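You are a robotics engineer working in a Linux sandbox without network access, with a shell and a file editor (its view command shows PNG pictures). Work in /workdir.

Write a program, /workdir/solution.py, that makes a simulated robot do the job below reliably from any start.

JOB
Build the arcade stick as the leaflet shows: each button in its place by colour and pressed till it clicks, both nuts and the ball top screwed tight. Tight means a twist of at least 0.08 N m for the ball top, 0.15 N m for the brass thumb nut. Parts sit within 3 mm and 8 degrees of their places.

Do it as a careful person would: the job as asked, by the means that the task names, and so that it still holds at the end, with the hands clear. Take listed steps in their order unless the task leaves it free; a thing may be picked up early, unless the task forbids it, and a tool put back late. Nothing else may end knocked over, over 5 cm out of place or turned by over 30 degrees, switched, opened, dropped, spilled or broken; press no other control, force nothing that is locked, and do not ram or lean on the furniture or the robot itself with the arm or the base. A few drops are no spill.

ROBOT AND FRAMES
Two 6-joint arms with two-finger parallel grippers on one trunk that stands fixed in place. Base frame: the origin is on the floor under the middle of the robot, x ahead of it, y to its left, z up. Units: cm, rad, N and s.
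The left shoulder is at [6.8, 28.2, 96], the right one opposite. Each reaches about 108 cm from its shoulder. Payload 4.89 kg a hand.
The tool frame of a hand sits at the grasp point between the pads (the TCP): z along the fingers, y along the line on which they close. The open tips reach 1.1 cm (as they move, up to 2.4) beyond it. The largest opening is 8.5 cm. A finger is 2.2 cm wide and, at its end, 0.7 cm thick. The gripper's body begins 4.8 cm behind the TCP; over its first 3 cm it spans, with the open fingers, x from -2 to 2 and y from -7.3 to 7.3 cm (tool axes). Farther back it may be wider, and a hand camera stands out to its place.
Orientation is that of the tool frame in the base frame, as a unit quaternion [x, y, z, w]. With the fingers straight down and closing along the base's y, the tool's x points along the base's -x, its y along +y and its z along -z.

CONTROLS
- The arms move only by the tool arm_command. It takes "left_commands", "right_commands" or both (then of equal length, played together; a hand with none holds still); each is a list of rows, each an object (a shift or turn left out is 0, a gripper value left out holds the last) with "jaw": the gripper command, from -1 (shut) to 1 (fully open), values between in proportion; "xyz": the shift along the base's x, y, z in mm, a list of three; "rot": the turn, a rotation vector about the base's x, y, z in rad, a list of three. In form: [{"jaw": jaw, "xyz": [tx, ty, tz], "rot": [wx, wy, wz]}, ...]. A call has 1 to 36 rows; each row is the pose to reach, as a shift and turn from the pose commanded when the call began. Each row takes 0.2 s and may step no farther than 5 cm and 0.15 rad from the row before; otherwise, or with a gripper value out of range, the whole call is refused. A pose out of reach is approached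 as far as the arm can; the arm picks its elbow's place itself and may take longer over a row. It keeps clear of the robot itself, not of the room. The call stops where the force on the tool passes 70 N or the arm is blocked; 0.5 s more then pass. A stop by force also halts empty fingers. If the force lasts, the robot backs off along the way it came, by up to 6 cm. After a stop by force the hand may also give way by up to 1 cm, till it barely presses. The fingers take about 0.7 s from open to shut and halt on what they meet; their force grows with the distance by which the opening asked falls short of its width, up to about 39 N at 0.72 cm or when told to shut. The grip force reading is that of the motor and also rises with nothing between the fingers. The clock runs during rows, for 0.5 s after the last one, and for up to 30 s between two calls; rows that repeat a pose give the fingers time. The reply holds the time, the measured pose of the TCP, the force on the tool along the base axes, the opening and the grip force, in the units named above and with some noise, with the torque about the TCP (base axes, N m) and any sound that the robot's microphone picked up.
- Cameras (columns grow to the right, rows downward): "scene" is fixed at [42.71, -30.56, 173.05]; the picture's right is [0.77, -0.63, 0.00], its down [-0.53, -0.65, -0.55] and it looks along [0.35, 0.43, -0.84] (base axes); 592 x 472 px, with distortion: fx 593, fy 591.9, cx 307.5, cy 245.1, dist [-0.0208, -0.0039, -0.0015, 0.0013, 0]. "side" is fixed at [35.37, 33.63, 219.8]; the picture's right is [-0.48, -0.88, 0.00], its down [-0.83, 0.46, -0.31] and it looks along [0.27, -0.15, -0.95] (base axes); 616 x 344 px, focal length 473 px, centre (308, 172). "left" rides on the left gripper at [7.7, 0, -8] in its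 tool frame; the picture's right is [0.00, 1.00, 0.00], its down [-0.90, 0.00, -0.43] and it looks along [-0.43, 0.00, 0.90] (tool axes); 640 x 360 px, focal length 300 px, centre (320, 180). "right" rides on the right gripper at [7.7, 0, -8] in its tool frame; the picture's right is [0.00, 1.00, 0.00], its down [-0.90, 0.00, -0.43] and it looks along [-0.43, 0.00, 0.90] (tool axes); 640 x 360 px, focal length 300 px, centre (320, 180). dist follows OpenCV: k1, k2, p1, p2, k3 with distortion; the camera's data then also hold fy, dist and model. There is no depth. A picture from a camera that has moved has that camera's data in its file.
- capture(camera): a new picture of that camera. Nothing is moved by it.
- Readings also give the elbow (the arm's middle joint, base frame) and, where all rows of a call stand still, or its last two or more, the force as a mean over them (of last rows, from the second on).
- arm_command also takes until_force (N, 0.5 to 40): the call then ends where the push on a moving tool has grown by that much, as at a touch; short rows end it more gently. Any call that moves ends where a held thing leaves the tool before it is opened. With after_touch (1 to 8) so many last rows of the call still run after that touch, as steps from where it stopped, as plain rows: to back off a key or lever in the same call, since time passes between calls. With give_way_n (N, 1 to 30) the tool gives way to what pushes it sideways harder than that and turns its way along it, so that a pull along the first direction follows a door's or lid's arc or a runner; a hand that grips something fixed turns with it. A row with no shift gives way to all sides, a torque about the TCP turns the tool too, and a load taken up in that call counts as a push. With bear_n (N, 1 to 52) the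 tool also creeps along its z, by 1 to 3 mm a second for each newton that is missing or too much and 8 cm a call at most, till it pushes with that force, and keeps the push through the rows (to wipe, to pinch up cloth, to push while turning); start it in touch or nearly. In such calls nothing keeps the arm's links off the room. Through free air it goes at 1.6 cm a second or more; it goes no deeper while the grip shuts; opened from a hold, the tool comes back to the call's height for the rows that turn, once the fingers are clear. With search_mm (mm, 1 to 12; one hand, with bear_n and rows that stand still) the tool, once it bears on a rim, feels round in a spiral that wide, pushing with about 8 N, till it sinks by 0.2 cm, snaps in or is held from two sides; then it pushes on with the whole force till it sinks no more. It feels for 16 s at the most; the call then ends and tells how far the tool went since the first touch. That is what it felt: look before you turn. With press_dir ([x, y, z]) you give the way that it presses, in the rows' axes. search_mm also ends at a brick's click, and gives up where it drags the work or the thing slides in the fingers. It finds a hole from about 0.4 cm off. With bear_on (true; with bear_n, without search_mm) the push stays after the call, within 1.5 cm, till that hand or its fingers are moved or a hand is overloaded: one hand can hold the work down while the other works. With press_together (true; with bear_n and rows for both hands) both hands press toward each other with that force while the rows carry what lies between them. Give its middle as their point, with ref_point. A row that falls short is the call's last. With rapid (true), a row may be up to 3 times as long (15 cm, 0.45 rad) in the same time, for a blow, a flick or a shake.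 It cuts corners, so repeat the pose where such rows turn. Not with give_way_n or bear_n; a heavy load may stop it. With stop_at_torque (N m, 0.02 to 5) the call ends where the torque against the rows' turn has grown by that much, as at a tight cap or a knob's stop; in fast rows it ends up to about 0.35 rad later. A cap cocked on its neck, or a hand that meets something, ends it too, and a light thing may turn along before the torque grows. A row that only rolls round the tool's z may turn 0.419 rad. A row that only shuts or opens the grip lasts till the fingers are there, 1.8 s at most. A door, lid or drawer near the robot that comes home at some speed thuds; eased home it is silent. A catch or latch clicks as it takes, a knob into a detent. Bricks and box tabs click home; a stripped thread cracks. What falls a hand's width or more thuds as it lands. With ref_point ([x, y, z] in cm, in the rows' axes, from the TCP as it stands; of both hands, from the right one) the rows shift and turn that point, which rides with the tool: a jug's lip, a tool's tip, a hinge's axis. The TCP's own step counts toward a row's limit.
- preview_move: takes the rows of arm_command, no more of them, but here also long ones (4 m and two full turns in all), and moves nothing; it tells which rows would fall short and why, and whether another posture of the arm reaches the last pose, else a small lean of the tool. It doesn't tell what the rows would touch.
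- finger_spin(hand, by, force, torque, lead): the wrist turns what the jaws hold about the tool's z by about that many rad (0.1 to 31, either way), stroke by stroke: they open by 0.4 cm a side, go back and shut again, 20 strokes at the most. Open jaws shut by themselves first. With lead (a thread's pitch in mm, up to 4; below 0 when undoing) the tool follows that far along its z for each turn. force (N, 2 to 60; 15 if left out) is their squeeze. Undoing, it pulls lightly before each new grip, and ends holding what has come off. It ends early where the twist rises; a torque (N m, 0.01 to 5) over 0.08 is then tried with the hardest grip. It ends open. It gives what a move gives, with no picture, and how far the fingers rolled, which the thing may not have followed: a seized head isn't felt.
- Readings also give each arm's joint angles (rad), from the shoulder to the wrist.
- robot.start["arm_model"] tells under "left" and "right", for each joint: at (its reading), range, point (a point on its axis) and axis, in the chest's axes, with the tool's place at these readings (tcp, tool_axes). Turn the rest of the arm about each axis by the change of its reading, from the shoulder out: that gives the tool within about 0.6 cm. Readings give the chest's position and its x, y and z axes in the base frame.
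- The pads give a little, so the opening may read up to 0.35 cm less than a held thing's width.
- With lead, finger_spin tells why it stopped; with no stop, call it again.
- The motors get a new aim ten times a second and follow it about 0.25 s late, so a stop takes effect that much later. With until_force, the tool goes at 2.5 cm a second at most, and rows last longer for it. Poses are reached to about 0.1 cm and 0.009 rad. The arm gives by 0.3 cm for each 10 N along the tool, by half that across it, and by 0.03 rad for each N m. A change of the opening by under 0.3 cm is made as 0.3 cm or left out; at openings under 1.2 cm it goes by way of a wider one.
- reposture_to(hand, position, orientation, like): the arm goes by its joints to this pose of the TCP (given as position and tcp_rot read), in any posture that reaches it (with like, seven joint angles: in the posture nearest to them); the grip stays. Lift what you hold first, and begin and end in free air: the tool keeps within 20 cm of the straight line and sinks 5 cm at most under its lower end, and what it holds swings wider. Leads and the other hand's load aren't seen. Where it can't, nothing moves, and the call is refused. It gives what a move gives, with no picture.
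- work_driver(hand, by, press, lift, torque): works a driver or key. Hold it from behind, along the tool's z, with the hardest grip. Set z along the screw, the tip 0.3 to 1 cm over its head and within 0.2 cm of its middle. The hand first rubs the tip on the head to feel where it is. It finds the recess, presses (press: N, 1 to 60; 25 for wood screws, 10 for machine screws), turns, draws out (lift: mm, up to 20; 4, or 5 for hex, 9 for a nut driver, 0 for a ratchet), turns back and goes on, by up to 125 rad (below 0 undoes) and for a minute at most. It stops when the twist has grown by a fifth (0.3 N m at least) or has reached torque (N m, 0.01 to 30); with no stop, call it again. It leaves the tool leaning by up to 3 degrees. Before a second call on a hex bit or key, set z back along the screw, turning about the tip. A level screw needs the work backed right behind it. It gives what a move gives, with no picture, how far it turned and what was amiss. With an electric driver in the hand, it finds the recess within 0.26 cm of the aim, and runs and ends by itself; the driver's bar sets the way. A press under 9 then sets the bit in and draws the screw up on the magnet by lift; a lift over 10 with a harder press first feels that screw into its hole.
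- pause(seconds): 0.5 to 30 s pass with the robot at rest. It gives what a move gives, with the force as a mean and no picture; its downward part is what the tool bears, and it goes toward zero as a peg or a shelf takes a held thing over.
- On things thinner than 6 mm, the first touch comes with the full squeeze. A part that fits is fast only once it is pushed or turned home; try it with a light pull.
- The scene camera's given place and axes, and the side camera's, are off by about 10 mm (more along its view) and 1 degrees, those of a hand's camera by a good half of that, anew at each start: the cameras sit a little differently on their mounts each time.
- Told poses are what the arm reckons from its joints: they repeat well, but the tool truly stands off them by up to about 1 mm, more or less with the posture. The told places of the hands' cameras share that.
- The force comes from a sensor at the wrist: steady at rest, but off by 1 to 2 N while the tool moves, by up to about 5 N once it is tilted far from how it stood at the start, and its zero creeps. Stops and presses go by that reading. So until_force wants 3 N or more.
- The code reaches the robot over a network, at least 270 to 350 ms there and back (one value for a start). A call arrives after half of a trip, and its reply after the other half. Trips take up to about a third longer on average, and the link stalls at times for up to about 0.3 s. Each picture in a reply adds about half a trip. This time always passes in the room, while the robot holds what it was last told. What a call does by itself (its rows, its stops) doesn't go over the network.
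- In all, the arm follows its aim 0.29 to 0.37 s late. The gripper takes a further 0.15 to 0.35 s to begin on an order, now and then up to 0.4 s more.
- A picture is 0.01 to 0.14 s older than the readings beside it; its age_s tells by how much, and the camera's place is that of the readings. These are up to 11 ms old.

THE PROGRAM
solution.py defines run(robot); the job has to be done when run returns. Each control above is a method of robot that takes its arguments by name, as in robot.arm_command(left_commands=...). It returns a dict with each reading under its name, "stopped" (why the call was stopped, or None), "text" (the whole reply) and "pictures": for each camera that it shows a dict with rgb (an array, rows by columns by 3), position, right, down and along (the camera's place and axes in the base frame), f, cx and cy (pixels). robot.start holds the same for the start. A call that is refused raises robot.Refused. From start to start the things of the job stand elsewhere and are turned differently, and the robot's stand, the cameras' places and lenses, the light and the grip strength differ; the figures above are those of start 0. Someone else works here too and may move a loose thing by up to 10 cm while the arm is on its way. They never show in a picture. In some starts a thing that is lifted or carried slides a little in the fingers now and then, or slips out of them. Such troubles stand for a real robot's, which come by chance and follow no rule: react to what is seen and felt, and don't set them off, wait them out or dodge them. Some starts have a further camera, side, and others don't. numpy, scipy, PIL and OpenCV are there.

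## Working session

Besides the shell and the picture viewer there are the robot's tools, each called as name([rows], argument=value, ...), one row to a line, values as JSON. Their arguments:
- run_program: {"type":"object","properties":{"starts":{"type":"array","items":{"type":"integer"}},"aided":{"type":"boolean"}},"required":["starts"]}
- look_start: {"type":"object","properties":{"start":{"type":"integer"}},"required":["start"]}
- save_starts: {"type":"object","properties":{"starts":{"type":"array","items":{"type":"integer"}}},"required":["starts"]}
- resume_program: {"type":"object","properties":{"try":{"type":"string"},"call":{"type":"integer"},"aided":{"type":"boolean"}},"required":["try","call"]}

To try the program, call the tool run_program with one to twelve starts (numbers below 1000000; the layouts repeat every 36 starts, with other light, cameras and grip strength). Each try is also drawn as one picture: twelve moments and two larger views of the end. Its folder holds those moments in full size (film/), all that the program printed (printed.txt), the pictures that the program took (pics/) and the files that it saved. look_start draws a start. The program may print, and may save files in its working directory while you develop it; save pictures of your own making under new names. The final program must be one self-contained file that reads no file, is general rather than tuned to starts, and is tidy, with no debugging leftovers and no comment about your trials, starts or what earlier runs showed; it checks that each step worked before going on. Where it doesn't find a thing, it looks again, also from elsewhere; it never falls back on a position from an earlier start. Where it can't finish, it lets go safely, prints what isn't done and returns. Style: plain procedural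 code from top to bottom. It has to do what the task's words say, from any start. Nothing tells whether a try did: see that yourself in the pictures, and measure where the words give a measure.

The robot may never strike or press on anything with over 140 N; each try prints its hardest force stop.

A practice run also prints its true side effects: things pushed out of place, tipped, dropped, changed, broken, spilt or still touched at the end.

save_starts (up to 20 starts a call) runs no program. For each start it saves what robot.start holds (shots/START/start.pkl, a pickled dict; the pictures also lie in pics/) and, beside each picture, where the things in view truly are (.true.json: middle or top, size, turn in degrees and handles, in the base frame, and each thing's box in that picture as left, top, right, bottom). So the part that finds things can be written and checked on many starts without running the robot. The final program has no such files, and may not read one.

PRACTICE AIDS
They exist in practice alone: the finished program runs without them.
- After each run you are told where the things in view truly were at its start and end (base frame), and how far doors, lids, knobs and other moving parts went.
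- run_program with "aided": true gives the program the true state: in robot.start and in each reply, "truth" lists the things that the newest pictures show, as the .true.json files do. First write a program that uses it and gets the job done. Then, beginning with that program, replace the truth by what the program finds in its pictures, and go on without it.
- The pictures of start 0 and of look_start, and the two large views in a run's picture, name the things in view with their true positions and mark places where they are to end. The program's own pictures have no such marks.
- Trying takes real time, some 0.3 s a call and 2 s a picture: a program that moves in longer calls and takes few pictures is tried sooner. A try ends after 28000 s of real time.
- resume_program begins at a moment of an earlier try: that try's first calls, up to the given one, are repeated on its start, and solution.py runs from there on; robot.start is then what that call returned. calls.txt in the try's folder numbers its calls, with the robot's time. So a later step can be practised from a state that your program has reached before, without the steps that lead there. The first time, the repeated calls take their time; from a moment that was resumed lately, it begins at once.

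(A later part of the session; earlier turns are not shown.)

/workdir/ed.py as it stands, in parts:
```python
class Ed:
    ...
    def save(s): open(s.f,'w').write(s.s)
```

run_program(starts=[147,148,164,167,168,169,172,174,175,178,179,162])

```text
start 147: the program ran to its end; ended at 1599 s after 586 calls; force stops 0; side effects: none; picture: runs/028_start147/film.png
truly, at the start (base frame, cm): arcade stick case middle [86.4, 5.0, 78.9], turned -90.0 degrees; lever unit middle [71.6, 37.6, 79.8], turned -167.0 degrees; button panel middle [87.4, 36.0, 78.0], turned -90.0 degrees; shaft sleeve middle [73.6, 23.6, 77.7], turned 153.0 degrees; dust washer middle [68.9, 8.5, 77.9], turned -90.0 degrees; arcade button middle [96.5, -39.6, 77.1], turned -1.0 degrees; arcade button middle [79.4, -15.5, 77.1], turned -90.0 degrees; arcade button middle [95.0, -12.4, 77.1], turned 161.0 degrees; arcade button middle [84.9, -27.4, 77.1], turned -102.0 degrees; arcade button middle [79.4, -22.3, 77.1], turned -90.0 degrees; arcade button middle [86.9, -22.3, 77.1], turned -90.0 degrees; arcade button middle [82.8, -36.5, 77.1], turned -70.0 degrees; arcade button middle [102.7, -21.0, 76.8], turned -47.0 degrees; small arcade button middle [98.1, -27.8, 77.1], turned -31.0 degrees; small arcade button middle [87.4, -13.1, 77.1], turned 153.0 degrees; ball top middle [68.9, 3.0, 78.3], turned -90.0 degrees
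truly, at the end (base frame, cm): arcade stick case middle [86.6, 4.8, 78.9], turned -90.0 degrees; lever unit middle [86.0, 12.6, 80.6], turned 89.0 degrees; button panel middle [86.7, 4.7, 81.0], turned -90.0 degrees; shaft sleeve middle [86.0, 12.5, 81.7], turned 164.0 degrees; dust washer middle [86.1, 12.5, 81.3], turned -60.0 degrees; arcade button middle [84.0, -1.8, 80.5], turned 41.0 degrees; arcade button middle [88.0, 2.0, 80.5], turned -57.0 degrees; arcade button middle [84.0, 2.0, 80.5], turned 148.0 degrees; arcade button middle [87.4, -5.6, 80.5], turned -54.0 degrees; arcade button middle [82.5, 5.8, 80.5], turned -58.0 degrees; arcade button middle [88.0, -1.8, 80.5], turned -87.0 degrees; arcade button middle [86.5, 5.8, 80.5], turned -30.0 degrees; arcade button middle [83.4, -5.6, 80.5], turned -61.0 degrees; small arcade button middle [92.2, -1.8, 80.5], turned -5.0 degrees; small arcade button middle [92.2, 2.0, 80.5], turned 78.0 degrees; ball top middle [86.0, 12.6, 85.8], turned -85.0 degrees
Trouble with the panel: the panel does not sit in its place.
The arcade stick is built.

start 148: the program ran to its end; ended at 1475 s after 558 calls; force stops 0; side effects: none; picture: runs/028_start148/film.png
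truly, at the start (base frame, cm): arcade stick case middle [71.4, 10.0, 78.9], turned -90.0 degrees; lever unit middle [56.0, 51.8, 79.8], turned -73.0 degrees; button panel middle [72.4, 41.0, 78.0], turned -90.0 degrees; shaft sleeve middle [50.8, 7.8, 77.7], turned -94.0 degrees; dust washer middle [53.9, 13.5, 77.9], turned -90.0 degrees; arcade button middle [80.1, -38.8, 76.6], turned 13.0 degrees; arcade button middle [61.8, -9.7, 77.1], turned 86.0 degrees; arcade button middle [84.9, -5.0, 77.1], turned -92.0 degrees; arcade button middle [71.9, -24.1, 77.1], turned -90.0 degrees; arcade button middle [63.1, -19.4, 77.1], turned -81.0 degrees; arcade button middle [69.6, -17.8, 77.1], turned -116.0 degrees; arcade button middle [64.9, -31.1, 77.1], turned 177.0 degrees; arcade button middle [81.5, -16.8, 77.1], turned 20.0 degrees; small arcade button middle [84.3, -24.1, 77.1], turned 111.0 degrees; small arcade button middle [74.8, -10.5, 77.1], turned -3.0 degrees; ball top middle [60.5, 7.0, 77.3], turned -121.0 degrees
truly, at the end (base frame, cm): arcade stick case middle [71.4, 9.9, 78.9], turned -90.0 degrees; lever unit middle [70.8, 17.7, 80.6], turned 179.0 degrees; button panel middle [71.4, 9.9, 81.0], turned -90.0 degrees; shaft sleeve middle [70.9, 17.7, 81.7], turned -85.0 degrees; dust washer middle [70.8, 17.7, 81.3], turned -81.0 degrees; arcade button middle [68.7, 3.4, 80.5], turned 161.0 degrees; arcade button middle [72.7, 7.3, 80.5], turned 137.0 degrees; arcade button middle [68.7, 7.2, 80.5], turned -93.0 degrees; arcade button middle [67.2, 11.0, 80.5], turned -62.0 degrees; arcade button middle [72.2, -0.3, 80.5], turned -100.0 degrees; arcade button middle [72.7, 3.5, 80.5], turned -129.0 degrees; arcade button middle [71.2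, 11.0, 80.5], turned -146.0 degrees; arcade button middle [68.2, -0.4, 80.5], turned 91.0 degrees; small arcade button middle [76.9, 3.5, 80.5], turned 116.0 degrees; small arcade button middle [76.9, 7.3, 80.5], turned 48.0 degrees; ball top middle [70.8, 17.7, 85.8], turned 65.0 degrees
The arcade stick is built.

start 164: the program ran to its end; ended at 1578 s after 558 calls; force stops 0; side effects: none; picture: runs/028_start164/film.png
truly, at the start (base frame, cm): arcade stick case middle [86.4, 20.0, 78.9], turned -90.0 degrees; lever unit middle [67.8, 43.3, 79.8], turned -95.0 degrees; button panel middle [87.4, 51.0, 78.0], turned -90.0 degrees; shaft sleeve middle [63.1, 40.1, 77.7], turned -88.0 degrees; dust washer middle [68.9, 23.5, 77.9], turned -90.0 degrees; arcade button middle [98.1, -22.6, 77.1], turned -47.0 degrees; arcade button middle [79.4, -0.5, 77.1], turned -90.0 degrees; arcade button middle [94.4, -0.5, 77.1], turned -90.0 degrees; arcade button middle [86.9, -14.1, 77.1], turned -90.0 degrees; arcade button middle [81.8, -7.4, 77.1], turned -60.0 degrees; arcade button middle [88.8, -9.4, 77.1], turned -85.0 degrees; arcade button middle [86.9, -20.9, 77.1], turned -90.0 degrees; arcade button middle [102.6, -5.1, 76.8], turned 145.0 degrees; small arcade button middle [94.4, -14.1, 77.1], turned -90.0 degrees; small arcade button middle [86.9, -0.5, 77.1], turned -90.0 degrees; ball top middle [68.9, 18.0, 78.3], turned -90.0 degrees
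truly, at the end (base frame, cm): arcade stick case middle [86.4, 20.0, 78.9], turned -90.0 degrees; lever unit middle [85.8, 27.8, 80.6], turned 179.0 degrees; button panel middle [86.4, 20.0, 81.0], turned -90.0 degrees; shaft sleeve middle [85.8, 27.8, 81.7], turned -92.0 degrees; dust washer middle [85.7, 27.7, 81.3], turned -48.0 degrees; arcade button middle [86.2, 21.1, 80.5], turned 0.0 degrees; arcade button middle [87.7, 17.3, 80.5], turned -69.0 degrees; arcade button middle [83.7, 17.3, 80.5], turned -85.0 degrees; arcade button middle [87.0, 9.7, 80.5], turned -26.0 degrees; arcade button middle [82.2, 21.1, 80.5], turned -37.0 degrees; arcade button middle [87.7, 13.5, 80.5], turned -87.0 degrees; arcade button middle [83.7, 13.5, 80.5], turned -102.0 degrees; arcade button middle [83.0, 9.7, 80.5], turned -53.0 degrees; small arcade button middle [91.9, 13.4, 80.5], turned -92.0 degrees; small arcade button middle [91.9, 17.2, 80.5], turned -137.0 degrees; ball top middle [85.8, 27.8, 85.8], turned -75.0 degrees
The arcade stick is built.

start 167: the program ran to its end; ended at 1472 s after 534 calls; force stops 0; side effects: none; picture: runs/028_start167/film.png
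truly, at the start (base frame, cm): arcade stick case middle [71.4, 20.0, 78.9], turned -90.0 degrees; lever unit middle [50.7, 45.6, 79.8], turned -56.0 degrees; button panel middle [72.4, 51.0, 78.0], turned -90.0 degrees; shaft sleeve middle [58.7, 15.5, 77.7], turned -93.0 degrees; dust washer middle [53.9, 23.5, 77.9], turned -90.0 degrees; arcade button middle [80.5, -22.2, 77.1], turned 37.0 degrees; arcade button middle [64.4, -0.5, 77.1], turned -90.0 degrees; arcade button middle [76.3, 2.9, 77.1], turned -92.0 degrees; arcade button middle [66.1, -18.7, 77.1], turned -121.0 degrees; arcade button middle [58.2, -5.7, 77.1], turned -151.0 degrees; arcade button middle [66.3, -7.7, 77.1], turned 98.0 degrees; arcade button middle [72.0, -24.7, 77.1], turned 65.0 degrees; arcade button middle [80.0, -8.9, 77.1], turned -167.0 degrees; small arcade button middle [83.6, -15.7, 77.1], turned -150.0 degrees; small arcade button middle [69.9, 0.7, 77.1], turned -132.0 degrees; ball top middle [48.4, 14.2, 77.3], turned 52.0 degrees
truly, at the end (base frame, cm): arcade stick case middle [71.6, 20.0, 78.9], turned -89.0 degrees; lever unit middle [70.9, 27.8, 80.6], turned 180.0 degrees; button panel middle [71.7, 20.1, 81.0], turned -89.0 degrees; shaft sleeve middle [70.9, 27.9, 81.7], turned -85.0 degrees; dust washer middle [70.9, 27.8, 81.3], turned -69.0 degrees; arcade button middle [71.5, 21.1, 80.5], turned 80.0 degrees; arcade button middle [73.0, 17.4, 80.5], turned -48.0 degrees; arcade button middle [73.0, 13.6, 80.5], turned -54.0 degrees; arcade button middle [72.5, 9.8, 80.5], turned -149.0 degrees; arcade button middle [67.5, 21.1, 80.5], turned -117.0 degrees; arcade button middle [69.0, 17.3, 80.5], turned 99.0 degrees; arcade button middle [69.0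, 13.5, 80.5], turned 45.0 degrees; arcade button middle [68.5, 9.7, 80.5], turned -95.0 degrees; small arcade button middle [77.2, 17.4, 80.5], turned -131.0 degrees; small arcade button middle [77.2, 13.6, 80.5], turned -108.0 degrees; ball top middle [70.9, 27.8, 85.8], turned 67.0 degrees
Trouble with the brass nut at (-13.1, -7.0): the nut has left the hand.
The arcade stick is built.

start 168: the program ran to its end; ended at 1436 s after 530 calls; force stops 0; side effects: none; picture: runs/028_start168/film.png
truly, at the start (base frame, cm): arcade stick case middle [76.6, 11.2, 78.9], turned -90.0 degrees; lever unit middle [55.7, 50.9, 79.8], turned -35.0 degrees; button panel middle [77.6, 42.2, 78.0], turned -90.0 degrees; shaft sleeve middle [52.5, 22.9, 77.7], turned 44.0 degrees; dust washer middle [59.1, 14.6, 77.9], turned -90.0 degrees; arcade button middle [91.5, -33.5, 77.1], turned 27.0 degrees; arcade button middle [69.6, -8.0, 77.1], turned -20.0 degrees; arcade button middle [84.7, -9.3, 77.1], turned -90.0 degrees; arcade button middle [81.3, -24.2, 77.1], turned -119.0 degrees; arcade button middle [70.6, -17.3, 77.1], turned 17.0 degrees; arcade button middle [76.3, -17.6, 77.1], turned -69.0 degrees; arcade button middle [74.9, -37.7, 76.6], turned 177.0 degrees; arcade button middle [89.0, -17.0, 77.1], turned -159.0 degrees; small arcade button middle [91.5, -23.1, 77.1], turned -22.0 degrees; small arcade button middle [77.2, -9.3, 77.1], turned -90.0 degrees; ball top middle [57.6, 6.2, 78.3], turned 155.0 degrees
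truly, at the end (base frame, cm): arcade stick case middle [76.7, 11.1, 78.9], turned -90.0 degrees; lever unit middle [76.0, 18.9, 80.6], turned 179.0 degrees; button panel middle [76.7, 11.1, 81.0], turned -90.0 degrees; shaft sleeve middle [76.0, 18.9, 81.7], turned 55.0 degrees; dust washer middle [76.1, 19.0, 81.3], turned -83.0 degrees; arcade button middle [74.0, 4.6, 80.5], turned 80.0 degrees; arcade button middle [73.4, 0.8, 80.5], turned 90.0 degrees; arcade button middle [74.0, 8.4, 80.5], turned -57.0 degrees; arcade button middle [72.5, 12.2, 80.5], turned -86.0 degrees; arcade button middle [77.4, 0.8, 80.5], turned -4.0 degrees; arcade button middle [78.0, 4.6, 80.5], turned -91.0 degrees; arcade button middle [76.5, 12.2, 80.5], turned -61.0 degrees; arcade button middle [78.0, 8.4, 80.5], turned -151.0 degrees; small arcade button middle [82.2, 4.6, 80.5], turned 19.0 degrees; small arcade button middle [82.2, 8.4, 80.5], turned -60.0 degrees; ball top middle [76.0, 18.9, 85.8], turned -134.0 degrees
The arcade stick is built.

start 169: the program ran to its end; ended at 1782 s after 662 calls; force stops 0; side effects: none; picture: runs/028_start169/film.png
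truly, at the start (base frame, cm): arcade stick case middle [81.4, 5.0, 78.9], turned -90.0 degrees; lever unit middle [68.0, 39.9, 79.8], turned -124.0 degrees; button panel middle [82.4, 36.0, 78.0], turned -90.0 degrees; shaft sleeve middle [59.3, 3.0, 76.2], turned 89.0 degrees; dust washer middle [63.9, 8.5, 77.9], turned -90.0 degrees; arcade button middle [91.9, -36.6, 77.1], turned 68.0 degrees; arcade button middle [74.4, -15.5, 77.1], turned -90.0 degrees; arcade button middle [90.9, -13.9, 77.1], turned 83.0 degrees; arcade button middle [76.9, -29.2, 77.1], turned -154.0 degrees; arcade button middle [70.7, -20.9, 77.1], turned 97.0 degrees; arcade button middle [81.9, -22.3, 77.1], turned -90.0 degrees; arcade button middle [80.0, -42.2, 76.8], turned 114.0 degrees; arcade button middle [91.5, -23.4, 77.1], turned -50.0 degrees; small arcade button middle [94.5, -30.9, 77.1], turned 130.0 degrees; small arcade button middle [86.1, -14.1, 77.1], turned -94.0 degrees; ball top middle [70.2, 3.3, 77.3], turned -157.0 degrees
truly, at the end (base frame, cm): arcade stick case middle [81.5, 5.0, 78.9], turned -90.0 degrees; lever unit middle [80.9, 12.8, 80.6], turned 179.0 degrees; button panel middle [81.5, 4.9, 81.0], turned -90.0 degrees; shaft sleeve middle [80.9, 12.7, 81.7], turned 4.0 degrees; dust washer middle [80.9, 12.8, 81.3], turned -90.0 degrees; arcade button middle [81.3, 6.0, 80.5], turned 111.0 degrees; arcade button middle [78.2, -5.4, 80.5], turned 9.0 degrees; arcade button middle [82.8, -1.6, 80.5], turned 54.0 degrees; arcade button middle [77.3, 6.0, 80.5], turned -119.0 degrees; arcade button middle [82.2, -5.4, 80.5], turned 55.0 degrees; arcade button middle [78.8, 2.2, 80.5], turned 2.0 degrees; arcade button middle [78.8, -1.6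, 80.5], turned -148.0 degrees; arcade button middle [82.8, 2.2, 80.5], turned 0.0 degrees; small arcade button middle [87.0, 2.2, 80.5], turned 108.0 degrees; small arcade button middle [87.0, -1.6, 80.5], turned -102.0 degrees; ball top middle [80.9, 12.8, 85.8], turned 116.0 degrees
Trouble with the lever unit: the lever has left the hand.
Trouble with the white small button at (2.7, 5.5): the small button has left the hand.
The arcade stick is built.

start 172: the program ran to its end; ended at 1514 s after 553 calls; force stops 0; side effects: none; picture: runs/028_start172/film.png
truly, at the start (base frame, cm): arcade stick case middle [71.4, 20.0, 78.9], turned -90.0 degrees; lever unit middle [52.7, 47.1, 79.8], turned 139.0 degrees; button panel middle [72.4, 51.0, 78.0], turned -90.0 degrees; shaft sleeve middle [57.1, 27.4, 77.7], turned -67.0 degrees; dust washer middle [53.9, 23.5, 77.9], turned -90.0 degrees; arcade button middle [89.1, -24.9, 76.6], turned -88.0 degrees; arcade button middle [64.4, -0.5, 77.1], turned -90.0 degrees; arcade button middle [83.4, -0.2, 77.1], turned -127.0 degrees; arcade button middle [69.3, -19.2, 77.1], turned -174.0 degrees; arcade button middle [62.9, -9.6, 77.1], turned -154.0 degrees; arcade button middle [76.5, -8.9, 77.1], turned -156.0 degrees; arcade button middle [71.6, -24.9, 77.1], turned 167.0 degrees; arcade button middle [85.7, -6.1, 77.1], turned -18.0 degrees; small arcade button middle [83.3, -18.7, 77.1], turned 76.0 degrees; small arcade button middle [77.2, 1.0, 77.1], turned 31.0 degrees; ball top middle [48.1, 18.8, 77.3], turned -79.0 degrees
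truly, at the end (base frame, cm): arcade stick case middle [71.5, 20.0, 78.9], turned -90.0 degrees; lever unit middle [70.9, 27.8, 80.6], turned -1.0 degrees; button panel middle [71.5, 20.0, 81.0], turned -90.0 degrees; shaft sleeve middle [70.9, 27.8, 81.7], turned -68.0 degrees; dust washer middle [70.9, 27.9, 81.3], turned -76.0 degrees; arcade button middle [71.3, 21.1, 80.5], turned -52.0 degrees; arcade button middle [72.8, 17.3, 80.5], turned -57.0 degrees; arcade button middle [68.8, 17.3, 80.5], turned -138.0 degrees; arcade button middle [67.3, 21.2, 80.5], turned -148.0 degrees; arcade button middle [72.2, 9.7, 80.5], turned -73.0 degrees; arcade button middle [72.8, 13.5, 80.5], turned 135.0 degrees; arcade button middle [68.8, 13.5, 80.5], turned 136.0 degrees; arcade button middle [68.2, 9.7, 80.5], turned -127.0 degrees; small arcade button middle [77.0, 17.3, 80.5], turned 102.0 degrees; small arcade button middle [77.0, 13.5, 80.5], turned 54.0 degrees; ball top middle [70.9, 27.8, 85.8], turned -72.0 degrees
Trouble with the lever unit: the lever has left the hand.
Trouble with the lever unit: the lever has left the hand.
The arcade stick is built.

start 174: the program ran to its end; ended at 1775 s after 674 calls; force stops 0; side effects: none; picture: runs/028_start174/film.png
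truly, at the start (base frame, cm): arcade stick case middle [81.4, 20.0, 78.9], turned -90.0 degrees; lever unit middle [61.5, 50.1, 79.8], turned -83.0 degrees; button panel middle [82.4, 51.0, 78.0], turned -90.0 degrees; shaft sleeve middle [57.9, 33.9, 77.7], turned 18.0 degrees; dust washer middle [63.9, 23.5, 77.9], turned -90.0 degrees; arcade button middle [95.2, -25.2, 77.1], turned -54.0 degrees; arcade button middle [74.4, -0.5, 77.1], turned -90.0 degrees; arcade button middle [89.4, -0.5, 77.1], turned -90.0 degrees; arcade button middle [77.1, -15.1, 77.1], turned -70.0 degrees; arcade button middle [69.1, -8.3, 77.1], turned -109.0 degrees; arcade button middle [87.2, -6.9, 77.1], turned -81.0 degrees; arcade button middle [80.1, -27.3, 76.8], turned 163.0 degrees; arcade button middle [95.2, -9.5, 77.1], turned -13.0 degrees; small arcade button middle [92.3, -17.1, 77.1], turned 71.0 degrees; small arcade button middle [81.9, -0.5, 77.1], turned -90.0 degrees; ball top middle [67.5, 12.2, 77.3], turned -118.0 degrees
truly, at the end (base frame, cm): arcade stick case middle [81.3, 20.0, 78.9], turned -90.0 degrees; lever unit middle [80.7, 27.8, 80.6], turned -180.0 degrees; button panel middle [81.4, 20.1, 81.0], turned -90.0 degrees; shaft sleeve middle [80.7, 27.8, 81.7], turned 23.0 degrees; dust washer middle [80.7, 27.9, 81.3], turned -87.0 degrees; arcade button middle [81.2, 21.2, 80.5], turned -18.0 degrees; arcade button middle [82.7, 17.4, 80.5], turned -78.0 degrees; arcade button middle [82.7, 13.6, 80.5], turned -87.0 degrees; arcade button middle [82.1, 9.8, 80.5], turned -158.0 degrees; arcade button middle [77.2, 21.1, 80.5], turned -82.0 degrees; arcade button middle [78.7, 17.4, 80.5], turned -81.0 degrees; arcade button middle [78.7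, 13.6, 80.5], turned -108.0 degrees; arcade button middle [78.1, 9.8, 80.5], turned 12.0 degrees; small arcade button middle [86.9, 17.4, 80.5], turned 93.0 degrees; small arcade button middle [86.9, 13.6, 80.5], turned -121.0 degrees; ball top middle [80.7, 27.8, 85.8], turned -35.0 degrees
Trouble with the purple button at (10.3, 0.7): the button has left the hand.
Trouble with the black sleeve at (-7.8, -0.6): the sleeve has left the hand.
The arcade stick is built.

start 175: the program ran to its end; ended at 1444 s after 502 calls; force stops 0; side effects: none; picture: runs/028_start175/film.png
truly, at the start (base frame, cm): arcade stick case middle [81.4, 20.0, 78.9], turned -90.0 degrees; lever unit middle [60.4, 55.0, 79.8], turned 85.0 degrees; button panel middle [82.4, 51.0, 78.0], turned -90.0 degrees; shaft sleeve middle [57.5, 40.1, 77.7], turned 149.0 degrees; dust washer middle [63.9, 23.5, 77.9], turned -90.0 degrees; arcade button middle [87.7, -19.5, 77.1], turned 118.0 degrees; arcade button middle [74.4, -0.5, 77.1], turned -90.0 degrees; arcade button middle [88.5, 2.1, 77.1], turned -19.0 degrees; arcade button middle [77.9, -14.0, 77.1], turned -101.0 degrees; arcade button middle [65.6, -2.5, 77.1], turned 125.0 degrees; arcade button middle [81.9, -7.3, 77.1], turned -90.0 degrees; arcade button middle [76.2, -22.4, 77.1], turned -157.0 degrees; arcade button middle [89.4, -7.3, 77.1], turned -90.0 degrees; small arcade button middle [89.5, -12.6, 77.1], turned -121.0 degrees; small arcade button middle [78.9, 1.3, 77.1], turned 12.0 degrees; ball top middle [58.0, 16.3, 77.3], turned 125.0 degrees
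truly, at the end (base frame, cm): arcade stick case middle [81.2, 20.2, 78.9], turned -90.0 degrees; lever unit middle [80.6, 28.0, 80.6], turned -1.0 degrees; button panel middle [81.2, 20.2, 81.0], turned -89.0 degrees; shaft sleeve middle [80.6, 27.9, 81.7], turned 144.0 degrees; dust washer middle [80.6, 28.0, 81.3], turned -90.0 degrees; arcade button middle [81.0, 21.3, 80.5], turned 159.0 degrees; arcade button middle [78.0, 9.9, 80.5], turned 29.0 degrees; arcade button middle [78.6, 17.5, 80.5], turned -92.0 degrees; arcade button middle [82.0, 9.9, 80.5], turned -18.0 degrees; arcade button middle [77.0, 21.3, 80.5], turned -176.0 degrees; arcade button middle [82.6, 13.7, 80.5], turned -123.0 degrees; arcade button middle [78.6, 13.7, 80.5], turned -179.0 degrees; arcade button middle [82.6, 17.5, 80.5], turned -102.0 degrees; small arcade button middle [86.8, 17.5, 80.5], turned -88.0 degrees; small arcade button middle [86.8, 13.7, 80.5], turned -64.0 degrees; ball top middle [80.6, 28.0, 85.8], turned 143.0 degrees
The arcade stick is built.

start 178: the program ran to its end; ended at 1375 s after 498 calls; force stops 0; side effects: none; picture: runs/028_start178/film.png
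truly, at the start (base frame, cm): arcade stick case middle [81.4, 25.0, 78.9], turned -90.0 degrees; lever unit middle [63.6, 47.9, 79.8], turned -45.0 degrees; button panel middle [82.4, 56.0, 78.0], turned -90.0 degrees; shaft sleeve middle [63.0, 7.2, 77.7], turned 136.0 degrees; dust washer middle [63.9, 28.5, 77.9], turned -90.0 degrees; arcade button middle [90.7, -14.0, 77.1], turned -156.0 degrees; arcade button middle [69.1, 5.2, 77.1], turned 100.0 degrees; arcade button middle [91.4, 6.0, 77.1], turned -75.0 degrees; arcade button middle [77.2, -8.0, 77.1], turned 23.0 degrees; arcade button middle [69.7, -4.1, 77.1], turned -100.0 degrees; arcade button middle [83.0, 1.7, 77.1], turned -158.0 degrees; arcade button middle [77.1, -14.7, 77.1], turned 70.0 degrees; arcade button middle [87.1, -3.6, 77.1], turned -7.0 degrees; small arcade button middle [95.9, -7.9, 77.1], turned 8.0 degrees; small arcade button middle [78.8, 7.3, 77.1], turned -86.0 degrees; ball top middle [63.9, 23.0, 78.3], turned -90.0 degrees
truly, at the end (base frame, cm): arcade stick case middle [81.5, 24.9, 78.9], turned -90.0 degrees; lever unit middle [80.9, 32.7, 80.6], turned -1.0 degrees; button panel middle [81.5, 24.9, 81.0], turned -90.0 degrees; shaft sleeve middle [80.9, 32.7, 81.7], turned 146.0 degrees; dust washer middle [80.8, 32.7, 81.3], turned -136.0 degrees; arcade button middle [78.8, 18.4, 80.5], turned 178.0 degrees; arcade button middle [82.8, 22.2, 80.5], turned 70.0 degrees; arcade button middle [82.8, 18.4, 80.5], turned -98.0 degrees; arcade button middle [82.2, 14.6, 80.5], turned -4.0 degrees; arcade button middle [77.3, 26.0, 80.5], turned -80.0 degrees; arcade button middle [78.8, 22.2, 80.5], turned -165.0 degrees; arcade button middle [81.3, 26.0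, 80.5], turned 103.0 degrees; arcade button middle [78.2, 14.6, 80.5], turned 68.0 degrees; small arcade button middle [87.0, 22.3, 80.5], turned 25.0 degrees; small arcade button middle [87.0, 18.5, 80.5], turned -44.0 degrees; ball top middle [80.9, 32.7, 85.8], turned -80.0 degrees
The arcade stick is built.

start 179: the program ran to its end; ended at 1414 s after 513 calls; force stops 0; side effects: none; picture: runs/028_start179/film.png
truly, at the start (base frame, cm): arcade stick case middle [71.4, 15.0, 78.9], turned -90.0 degrees; lever unit middle [50.9, 36.2, 79.8], turned 25.0 degrees; button panel middle [72.4, 46.0, 78.0], turned -90.0 degrees; shaft sleeve middle [58.4, 7.1, 77.7], turned 69.0 degrees; dust washer middle [53.9, 18.5, 77.9], turned -90.0 degrees; arcade button middle [79.3, -32.3, 76.8], turned 18.0 degrees; arcade button middle [64.4, -5.5, 77.1], turned -90.0 degrees; arcade button middle [79.4, -5.5, 77.1], turned -90.0 degrees; arcade button middle [66.4, -18.0, 77.1], turned 98.0 degrees; arcade button middle [64.4, -12.3, 77.1], turned -90.0 degrees; arcade button middle [76.0, -11.3, 77.1], turned 95.0 degrees; arcade button middle [73.8, -24.1, 77.1], turned -112.0 degrees; arcade button middle [82.7, -12.7, 77.1], turned 170.0 degrees; small arcade button middle [84.0, -20.5, 77.1], turned 87.0 degrees; small arcade button middle [71.9, -5.5, 77.1], turned -90.0 degrees; ball top middle [57.4, 13.3, 77.3], turned -76.0 degrees
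truly, at the end (base frame, cm): arcade stick case middle [71.4, 15.0, 78.9], turned -90.0 degrees; lever unit middle [70.7, 22.8, 80.6], turned -91.0 degrees; button panel middle [71.3, 15.1, 81.0], turned -90.0 degrees; shaft sleeve middle [70.8, 22.8, 81.7], turned 67.0 degrees; dust washer middle [70.8, 22.9, 81.3], turned -65.0 degrees; arcade button middle [68.7, 8.5, 80.5], turned 115.0 degrees; arcade button middle [68.1, 4.7, 80.5], turned 0.0 degrees; arcade button middle [68.7, 12.3, 80.5], turned -76.0 degrees; arcade button middle [67.1, 16.1, 80.5], turned 120.0 degrees; arcade button middle [72.1, 4.8, 80.5], turned -113.0 degrees; arcade button middle [72.7, 8.6, 80.5], turned 73.0 degrees; arcade button middle [71.1, 16.2, 80.5], turned -75.0 degrees; arcade button middle [72.7, 12.4, 80.5], turned 173.0 degrees; small arcade button middle [76.9, 12.4, 80.5], turned 97.0 degrees; small arcade button middle [76.9, 8.6, 80.5], turned -108.0 degrees; ball top middle [70.7, 22.8, 85.8], turned -58.0 degrees
The arcade stick is built.

start 162: the program ran to its end; ended at 1684 s after 615 calls; force stops 0; side effects: none; picture: runs/028_start162/film.png
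truly, at the start (base frame, cm): arcade stick case middle [81.1, 25.9, 78.9], turned 89.0 degrees; lever unit middle [60.0, 51.4, 79.8], turned -138.0 degrees; button panel middle [82.4, 56.0, 78.0], turned -90.0 degrees; shaft sleeve middle [93.8, 34.2, 77.7], turned 42.0 degrees; dust washer middle [63.9, 28.5, 77.9], turned -90.0 degrees; arcade button middle [86.3, -22.0, 76.9], turned 41.0 degrees; arcade button middle [76.4, 4.6, 77.1], turned -74.0 degrees; arcade button middle [89.4, 4.5, 77.1], turned -90.0 degrees; arcade button middle [81.0, -9.9, 77.1], turned 178.0 degrees; arcade button middle [67.1, 0.2, 77.1], turned 153.0 degrees; arcade button middle [78.0, -1.7, 77.1], turned 103.0 degrees; arcade button middle [80.1, -15.4, 77.1], turned 141.0 degrees; arcade button middle [92.8, -2.3, 77.1], turned -78.0 degrees; small arcade button middle [88.3, -11.0, 77.1], turned -116.0 degrees; small arcade button middle [83.9, 4.6, 77.1], turned 105.0 degrees; ball top middle [62.9, 20.3, 78.3], turned -15.0 degrees
truly, at the end (base frame, cm): arcade stick case middle [81.1, 25.9, 78.9], turned 89.0 degrees; lever unit middle [81.6, 18.1, 80.6], turned 88.0 degrees; button panel middle [81.0, 25.9, 81.0], turned 89.0 degrees; shaft sleeve middle [81.6, 18.0, 81.7], turned 22.0 degrees; dust washer middle [81.6, 18.1, 81.3], turned -110.0 degrees; arcade button middle [83.8, 32.3, 80.5], turned 48.0 degrees; arcade button middle [84.5, 36.1, 80.5], turned -12.0 degrees; arcade button middle [79.8, 32.4, 80.5], turned -74.0 degrees; arcade button middle [80.5, 36.2, 80.5], turned -108.0 degrees; arcade button middle [85.2, 24.7, 80.5], turned 171.0 degrees; arcade button middle [83.8, 28.5, 80.5], turned 87.0 degrees; arcade button middle [81.2, 24.8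, 80.5], turned -171.0 degrees; arcade button middle [79.8, 28.6, 80.5], turned -77.0 degrees; small arcade button middle [75.6, 32.4, 80.5], turned -35.0 degrees; small arcade button middle [75.6, 28.6, 80.5], turned 100.0 degrees; ball top middle [81.6, 18.1, 85.8], turned 40.0 degrees
Trouble with the brass nut at (-13.1, -7.0): the nut is not where it was.
Trouble with the white small button at (6.5, 5.5): the small button has left the hand.
The arcade stick is built.
```

```bash
cd /workdir && ls runs/028_start147 runs/028_start147/film && tail -5 runs/028_start147/calls.txt && cat runs/028_start147/printed.txt
```

```text
runs/028_start147:
calls.txt
film
film.png
pics
printed.txt
solution.py

runs/028_start147/film:
00_0s.png
01_39s.png
02_111s.png
03_166s.png
04_240s.png
05_389s.png
06_540s.png
07_834s.png
08_981s.png
09_1149s.png
10_1425s.png
11_1599s.png
582 1589.4 s arm_command
583 1589.8 s capture
584 1594.2 s arm_command
585 1594.7 s capture
586 1599.2 s arm_command
Trouble with the panel: the panel does not sit in its place.
The arcade stick is built.
```

View /workdir/runs/028_start147/film.png

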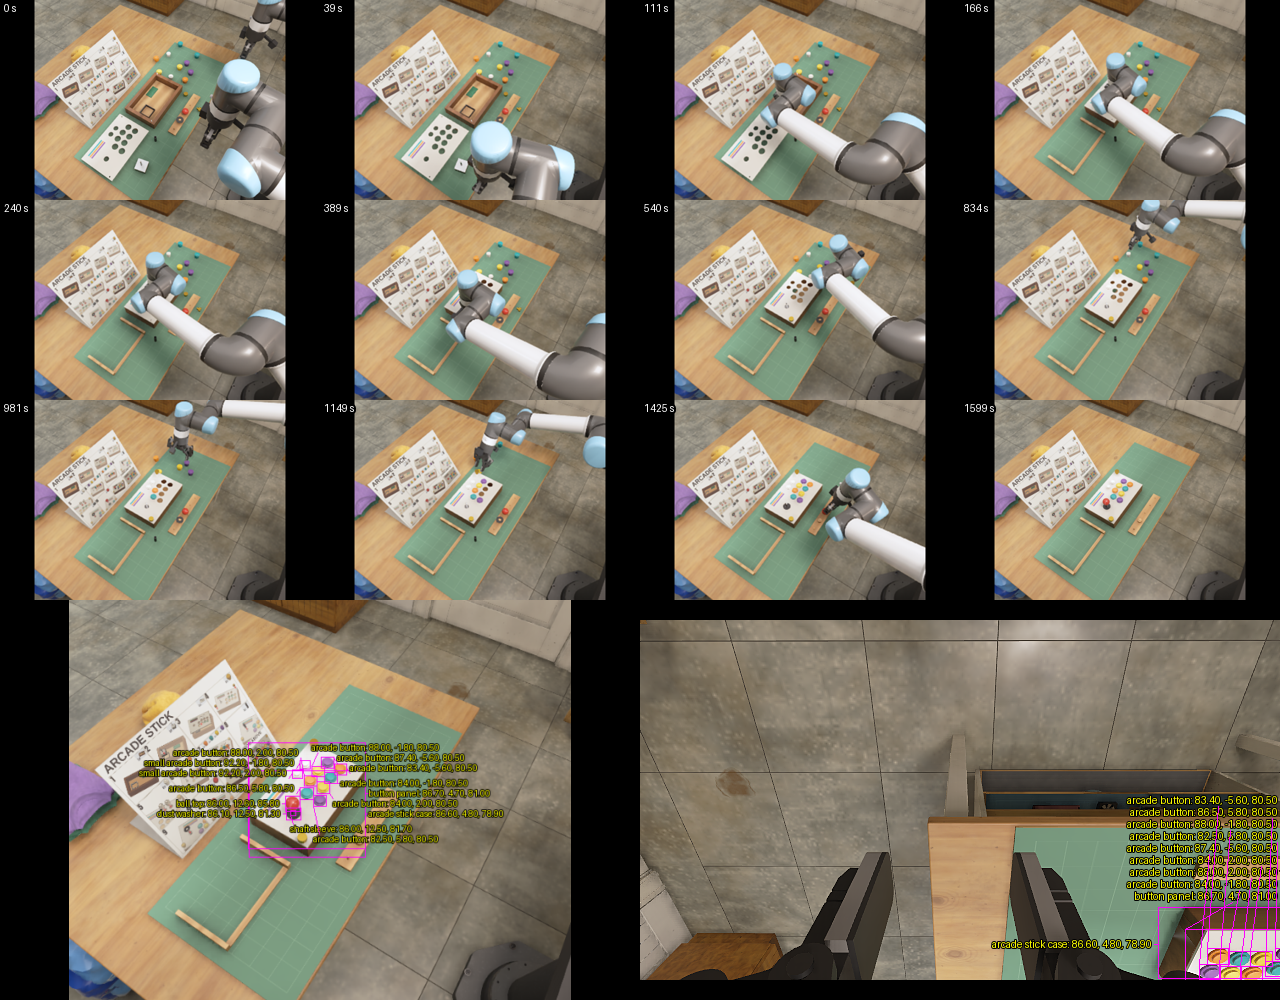

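```bash
cd /workdir && for s in 147 148 164 167 168 169 172 174 175 178 179 162; do echo $s $(ls runs/028_start$s/pics/*.png | tail -4 | xargs -n1 basename); done; cmp solution.py runs/028_start147/solution.py && echo same; grep -n "def \|^[A-Z_]* = " solution.py | sed -n 1,260p | tail -75
```

```text
147 602_left.png 607_left.png 643_left.png 645_left.png
148 574_left.png 580_left.png 615_left.png 618_left.png
164 575_left.png 580_left.png 616_left.png 618_left.png
167 552_left.png 557_left.png 592_left.png 594_left.png
168 547_left.png 552_left.png 587_left.png 589_left.png
169 684_left.png 690_left.png 725_left.png 727_left.png
172 569_left.png 574_left.png 612_left.png 614_left.png
174 693_left.png 698_left.png 732_left.png 734_left.png
175 516_left.png 521_left.png 556_left.png 558_left.png
178 513_left.png 518_left.png 554_left.png 556_left.png
179 527_left.png 533_left.png 568_left.png 570_left.png
162 633_left.png 638_left.png 675_left.png 677_left.png
same
1025:STATE = {}                  # the robot, its last reply, and the hand that is at work
1026:AIM = {}                    # the pose that each hand was last told
1027:HELD = {}                   # what each hand holds, in its tool frame
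1028:PARKING = {'left': np.array([46.0, 54.0, 110.0]), 'right': np.array([44.0, -50.0, 110.0])}
1035:def pose(hand):
1040:def opening_of(hand):
1044:def angle_between(R0, R1):
1048:def command(hand, poses, openings=(), **options):
1067:def line(start, end, step):
1075:def move(hand, p, R=None, step=1.5, **options):
1079:def set_jaw(hand, opening):
1083:def has_lost(hand):
1087:def check_hold(hand):
1092:def rise(hand, height):
1099:def drawn_in(hand, p, z):
1107:def route(hand, end, opening):
1138:def travel(hand, p, R, opening=None):
1156:def park(hand):
1162:def look(hand):
1167:def views_of(hand, point, count=2, distance=21.0, slant=0.0):
1183:LEVEL = [1.0, 1.0, 0.001, 1e-4, 1e-4, 0.1]               # the freedom of a thing that stands level at a known height
1184:YAW_RANGE = {'panel': 360, 'case': 180, 'strip': 180, 'lever': 90}       # degrees till an outline looks the same again
1185:PLAIN = ('white', 'black', 'grey')                       # colours that shadows and print have too
1188:def overview(shift):
1199:def largest_patch(mask, gaps):
1206:def find_mat(views):
1216:def find_leaflet(views):
1229:def find_large(kind, views, centre, half_x, half_y, yaws=None, allowed=None):
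1241:def unrest(thing, others):
1251:def newly_covered():
1268:def find_tumbled(kind, views, centre, attitudes, others):
1287:def find_fallen(kind, centre, others):
1304:def calibrate(hand):
1335:def map_bench(attempt):
1349:    def apart(grid):
1365:def at_open_hole(point):
1371:def loose_spots(views, colour, centre, half_x, half_y):
1391:def list_spots(views):
1396:def search_bench():
1408:def drop_spots(unwanted):
1412:def suspect(colour, point):
1420:def inspect(spot, rejected):
1446:def promise(spot):
1454:def locate(colour):
1478:def follow(old, new):
1485:def examine(kind):
1520:SEATS = {'lever': (-0.1, -1.27, -1.27), 'panel': (1.8, 0.4, 0.4), 'nut': (2.1, 1.58, 1.1),
1523:ON_SHAFT = ('sleeve', 'washer', 'ball')
1524:THREADS = {'nut': (0.08, 0.2), 'ball': (0.1, 0.12)}      # pitch in cm, and the twist at which to stop
1527:def lower(hand, p, step, force=5.0):
1534:def in_world(hand):
1540:def grip(plan):
1572:def take(plan):
1576:def measure_held(hand, view):
1592:def let_go(hand):
1598:def place_of(kind, place, height):
1607:def insert(plan, place):
1651:def free_places(near, next_hand):
1668:def nest():
1673:def plan_rearranging(part, next_hand):
1703:def rearrange(part, next_hand):
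1729:def plan_mounting(part, goal):
1736:def fetch(colour, place):
1750:def screw(plan):
1762:    def arc(start, end, turned, feed, step):
1767:    def regrip(start, turned):
1796:def press(hand, part, R):
1814:def seen_at(colour, place):
1832:def plan_large(thing, goal):
1847:def mount_large(kind, place):
1874:def mount_small(colour, place, attempt):
1902:def look_again(attempt):
1908:def recover():
1936:def steps():
1950:def run(robot):
```

```bash
cd /workdir && sed -n 1745,1971p solution.py
```

```text
            return plan
        rearrange(part, min(SIDE, key=lambda hand: distance_out(hand, goal) - 3 * SIDE[hand]))
    raise Setback(f'the {colour} {kind} could not be stood upright')


def screw(plan):
    """Turns the held part clockwise about the upright through it, stroke by stroke, till it is tight."""
    hand = plan['hand']
    part = in_world(hand)
    held = HELD.pop(hand)
    kind = held['kind']
    pitch, twist = THREADS[kind]
    p0, R0 = pose(hand)
    blocked = plan['spin_costs'] > plan['spin_costs'][0] + 2.5
    ahead, back = (np.clip(np.argmax(np.r_[side[1:], True]), 3, 6) for side in (blocked, np.roll(blocked[::-1], 1)))
    first, last = ahead * SPINS[1], -back * SPINS[1]

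    def arc(start, end, turned, feed, step):
        angles = np.linspace(start, end, int(abs(end - start) / step) + 2)[1:]
        return [(part['p'] + spin(a) @ (p0 - part['p'])
                 - (0.05 + pitch * (turned + feed * (start - a)) / (2 * np.pi)) * UP, spin(a) @ R0) for a in angles]

    def regrip(start, turned):
        back = arc(start, first, turned, 0, 0.33)
        command(hand, [AIM[hand]] + back + back[-1:] * 3, {0: plan['opening'], len(back) + 3: 0.0}, rapid=True)
        if not -0.4 < opening_of(hand) - plan['width'] < 0.25:
            raise Setback(f'the {kind} is no longer between the pads')

    angle = turned = 0.0
    while turned < 55:
        free = command(hand, arc(angle, last, turned, 1, 0.14), stop_at_torque=twist)
        middle = (angle + last) / 2
        reached = middle + wrap(bearing((pose(hand)[1] @ R0.T)[:, 0]) - middle)
        turned += angle - reached
        regrip(reached, turned)
        angle = first
        if free:
            continue

        # A stop is only a hint: the twist itself is raised in small steps and read at rest.
        at_rest = STATE['reply'][hand + '_ft_torque'][2]
        for _ in range(10):
            command(hand, arc(angle, angle - 0.035, turned, 0, 0.1))
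            angle -= 0.035
            if STATE['reply'][hand + '_ft_torque'][2] - at_rest > twist:
                return
    if move(hand, AIM[hand][0] + 1.5 * UP, step=0.1, until_force=4):
        HELD[hand] = held
    raise Setback(f'the {kind} does not get tight')


def press(hand, part, R):
    """Presses the button home with the shut finger tips; tells whether it clicked."""
    lowest = np.array([-1.1 * np.sign(R[2, 0]) * (abs(R[2, 0]) > 0.03), 0, tip_reach(0)])
    p = part['p'] + 1.55 * UP - R @ lowest
    travel(hand, p + 3.0 * UP, R, 0.0)
    short = lower(hand, p - 0.2 * UP, 0.3)
    clicked = 'snap' in STATE['reply']['text']
    for force in (25, 38, 52):
        if clicked:
            break
        command(hand, [AIM[hand]] * 6, bear_n=force, press_dir=[0, 0, -1])
        clicked = 'snap' in STATE['reply']['text']
        if pose(hand)[0][2] < p[2] - 0.55:
            break
    rise(hand, 4.0)
    return clicked


def seen_at(colour, place):
    """The part as pictures show it at, or a little over, its place; None if it isn't there."""
    kind = KINDS[colour]
    point = place_of(kind, place, SEATS[kind][2])
    views = views_of(nearer_hand(point), point, 2, 19.0, 0.6)
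    guesses = [small_part(colour, point + over * UP) for over in (0.0, 0.4)]
    seen = best_fit(guesses, views, [0.15, 0.15, 0.2, 1e-4, 1e-4, 1e-4], others=ASSEMBLY)
    share = colour_match(dict(standing_out(seen), colour='dark' if kind in ('sleeve', 'washer') else colour),
                         views, 0.0)
    if seen['support'] < max(0.33, 0.85 - share) or level_distance(seen['p'], point) > 0.45:
        return None
    if kind == 'sleeve':
        WORLD['lever']['p'] = WORLD['lever']['p'] + [0.5, 0.5, 0] * (seen['p'] - point)
    return seen


# ---------------------------------------------------------------- the steps of the leaflet

def plan_large(thing, goal):
    """The lever unit fits any of four ways round. The panel fits one way, and is held through two of its holes."""
    yaw, hold = bearing(WORLD['case']['R'][:, 0]), usual_grip(thing)
    if thing['kind'] == 'lever':
        return plan_move('left', thing, hold, goal, 0.0, yaw + hold['spins'])
    plans = []
    for off_middle, web in enumerate(np.mean([UPPER_ROW, LOWER_ROW], axis=0)[:3]):
        for depth in (2.0, 1.0):
            for way in (0, np.pi):
                hold.update(point=to_world(thing, [*web, -0.2]), depth=depth, spins=[way])
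                plan = plan_move('left', thing, hold, goal, 0.0, [yaw + way], past=['lever'])
                plans.append(dict(plan, cost=plan['cost'] + 2 * off_middle + 3 * (2 - depth)))
    return cheapest(plans)


def mount_large(kind, place):
    """Sets the lever unit into its socket, or the panel onto the studs."""
    for _ in range(4):
        thing, case = examine(kind), examine('case')
        plan = plan_large(thing, place_of(kind, place, SEATS[kind][1]))
        if plan['cost'] < NEVER:
            break
        if kind == 'lever':
            rearrange(thing, 'left')
    else:
        raise Setback(f'the {kind} can not be reached')
    take(plan)
    insert(plan, place)
    WORLD[kind] = placed = in_world('left')
    placed['R'] = spin(bearing(placed['R'][:, 0]))
    let_go('left')
    views = views_of('left', placed['p'], 2, 23.0)
    placed.update(fit(placed, views, [0.3, 0.3, 0.3, 1e-4, 1e-4, 0.03], others=ASSEMBLY))
    follow(case, fit(case, views, [0.3, 0.3, 0.01, 1e-4, 1e-4, 0.02], others=[placed]) if kind == 'lever' else case)
    miss = placed['p'] - place_of(kind, place, SEATS[kind][2])
    if placed['support'] < 0.4 or abs(miss[2]) > 0.25 or np.linalg.norm(miss) > (0.3 if kind == 'lever' else 1.0):
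        raise Setback(f'the {kind} does not sit in its place')
    if kind == 'panel' and np.linalg.norm(miss[:2]) > 0.12:
        follow(case, dict(case, p=case['p'] + miss * [1, 1, 0], R=placed['R']))
    ASSEMBLY.append(placed)


def mount_small(colour, place, attempt):
    """Fetches a small part and sets it, then screws it tight or presses it home if it is of such a kind."""
    kind = KINDS[colour]
    seat = lambda: make(kind, place_of(kind, place, SEATS[kind][2]), colour=colour)
    there = attempt and examine('panel') and seen_at(colour, place)
    if there:
        drop_spots(lambda spot: level_distance(spot['p'], there['p']) < 2)
        plan = plan_mounting(there, there['p'])
        if plan['cost'] >= NEVER:
            raise Setback(f'the {kind} can not be reached')
        if kind in THREADS:
            grip(dict(plan, pick_p=plan['set_p'], pick_R=plan['set_R']))
    else:
        plan = fetch(colour, place)
        insert(plan, place)
    hand = plan['hand']
    if kind in THREADS:
        screw(plan)
    if kind in THREADS or not there:
        let_go(hand)
    if 'button' not in kind or not press(hand, seat(), plan['set_R']):
        seen = seen_at(colour, place)
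        if seen is None or abs(seen['p'][2] - seat()['p'][2]) > 0.25:
            suspect(colour, seat()['p'])
            raise Setback(f'the {kind} is not seen down in its place')
    ASSEMBLY.append(seat())


def look_again(attempt):
    """With the panel out of the way, calibrates the right camera and lists the small parts anew."""
    calibrate('right')
    search_bench()


def recover():
    """Frees the working hand after a setback; what it still holds goes back where it was taken."""
    hand = STATE['working']
    if hand is None:
        return
    AIM[hand] = pose(hand)
    if hand not in HELD:
        let_go(hand)
        return
    p, R = STATE['taken from']
    if not has_lost(hand):
        rise(hand, 2.0)
        travel(hand, p + 3 * UP, R)
        lower(hand, p, 0.2)
        part = in_world(hand)
        let_go(hand)
    else:
        # It has fallen out a little way back from where the hand came to a stop.
        part, source = in_world(hand), p + R @ HELD.pop(hand)['p']
        back = (source - part['p']) * [1, 1, 0]
        part['p'] = np.r_[(part['p'] + unit(back) * min(np.linalg.norm(back), 4.0))[:2], source[2]]
        rise(hand, 3.0)
    if part['kind'] in ROUND:
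        suspect(part['colour'], part['p'])
    else:
        WORLD[part['kind']] = part


def steps():
    """The job in the leaflet's order: a name and a function of the number of failed attempts for each step."""
    listed = [('finding the case, the panel and the lever unit', map_bench),
              ('the lever unit', lambda attempt: mount_large('lever', SHAFT)),
              ('the panel', lambda attempt: mount_large('panel', (0.0, 0.0))),
              ('finding the small parts', look_again)]
    small = [*zip(['brass'] * 2, STUDS), *zip(['white'] * 2, SMALL_HOLES),
             *zip(['teal', 'orange', 'yellow', 'purple'], UPPER_ROW),
             *zip(['purple', 'yellow', 'teal', 'orange'], LOWER_ROW),
             ('black', SHAFT), ('grey', SHAFT), ('red', SHAFT)]
    return listed + [(f'the {colour} {KINDS[colour]} at {place}', partial(mount_small, colour, place))
                     for colour, place in small]


def run(robot):
    """Works through the steps; one that fails is begun again from a fresh look."""
    STATE.update(robot=robot, reply=robot.start, working='right')
    AIM.update({hand: pose(hand) for hand in SIDE})
    waiting = steps()
    failures = 0
    while waiting and failures < 8:
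        name, step = waiting[0]
        try:
            step(failures)
            waiting, failures = waiting[1:], 0
        except Exception as trouble:
            print(f'Trouble with {name}: {trouble}.')
            failures += 1
            for _ in range(2):
                try:
                    recover()
                    break
                except (Setback, robot.Refused) as trouble:
                    print(f'While letting go: {trouble}.')
    park(STATE['working'])
    print('Not done: ' + '; '.join(name for name, _ in waiting) if waiting else 'The arcade stick is built.')
```

```bash
cd /workdir && mkdir -p v && python3 - <<'E'
from PIL import Image, ImageDraw
import glob
S=[147,148,164,167,168,169,172,174,175,178,179,162]
W=Image.new('RGB',(640*3,360*4))
for i,s in enumerate(S):
    f=sorted(glob.glob(f'runs/028_start{s}/pics/*.png'))[-1]
    im=Image.open(f).convert('RGB'); ImageDraw.Draw(im).text((5,5),str(s),fill=(255,0,0))
    W.paste(im,(640*(i%3),360*(i//3)))
W.save('v/end_hand.png')
W=Image.new('RGB',(480*4,400*3))
for i,s in enumerate(S):
    f=sorted(glob.glob(f'runs/028_start{s}/film/11_*.png'))[-1]
    im=Image.open(f).convert('RGB'); print(s,im.size)
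E
```

```text
147 (640, 400)
148 (640, 400)
164 (640, 400)
167 (640, 400)
168 (640, 400)
169 (640, 400)
172 (640, 400)
174 (640, 400)
175 (640, 400)
178 (640, 400)
179 (640, 400)
162 (640, 400)
```

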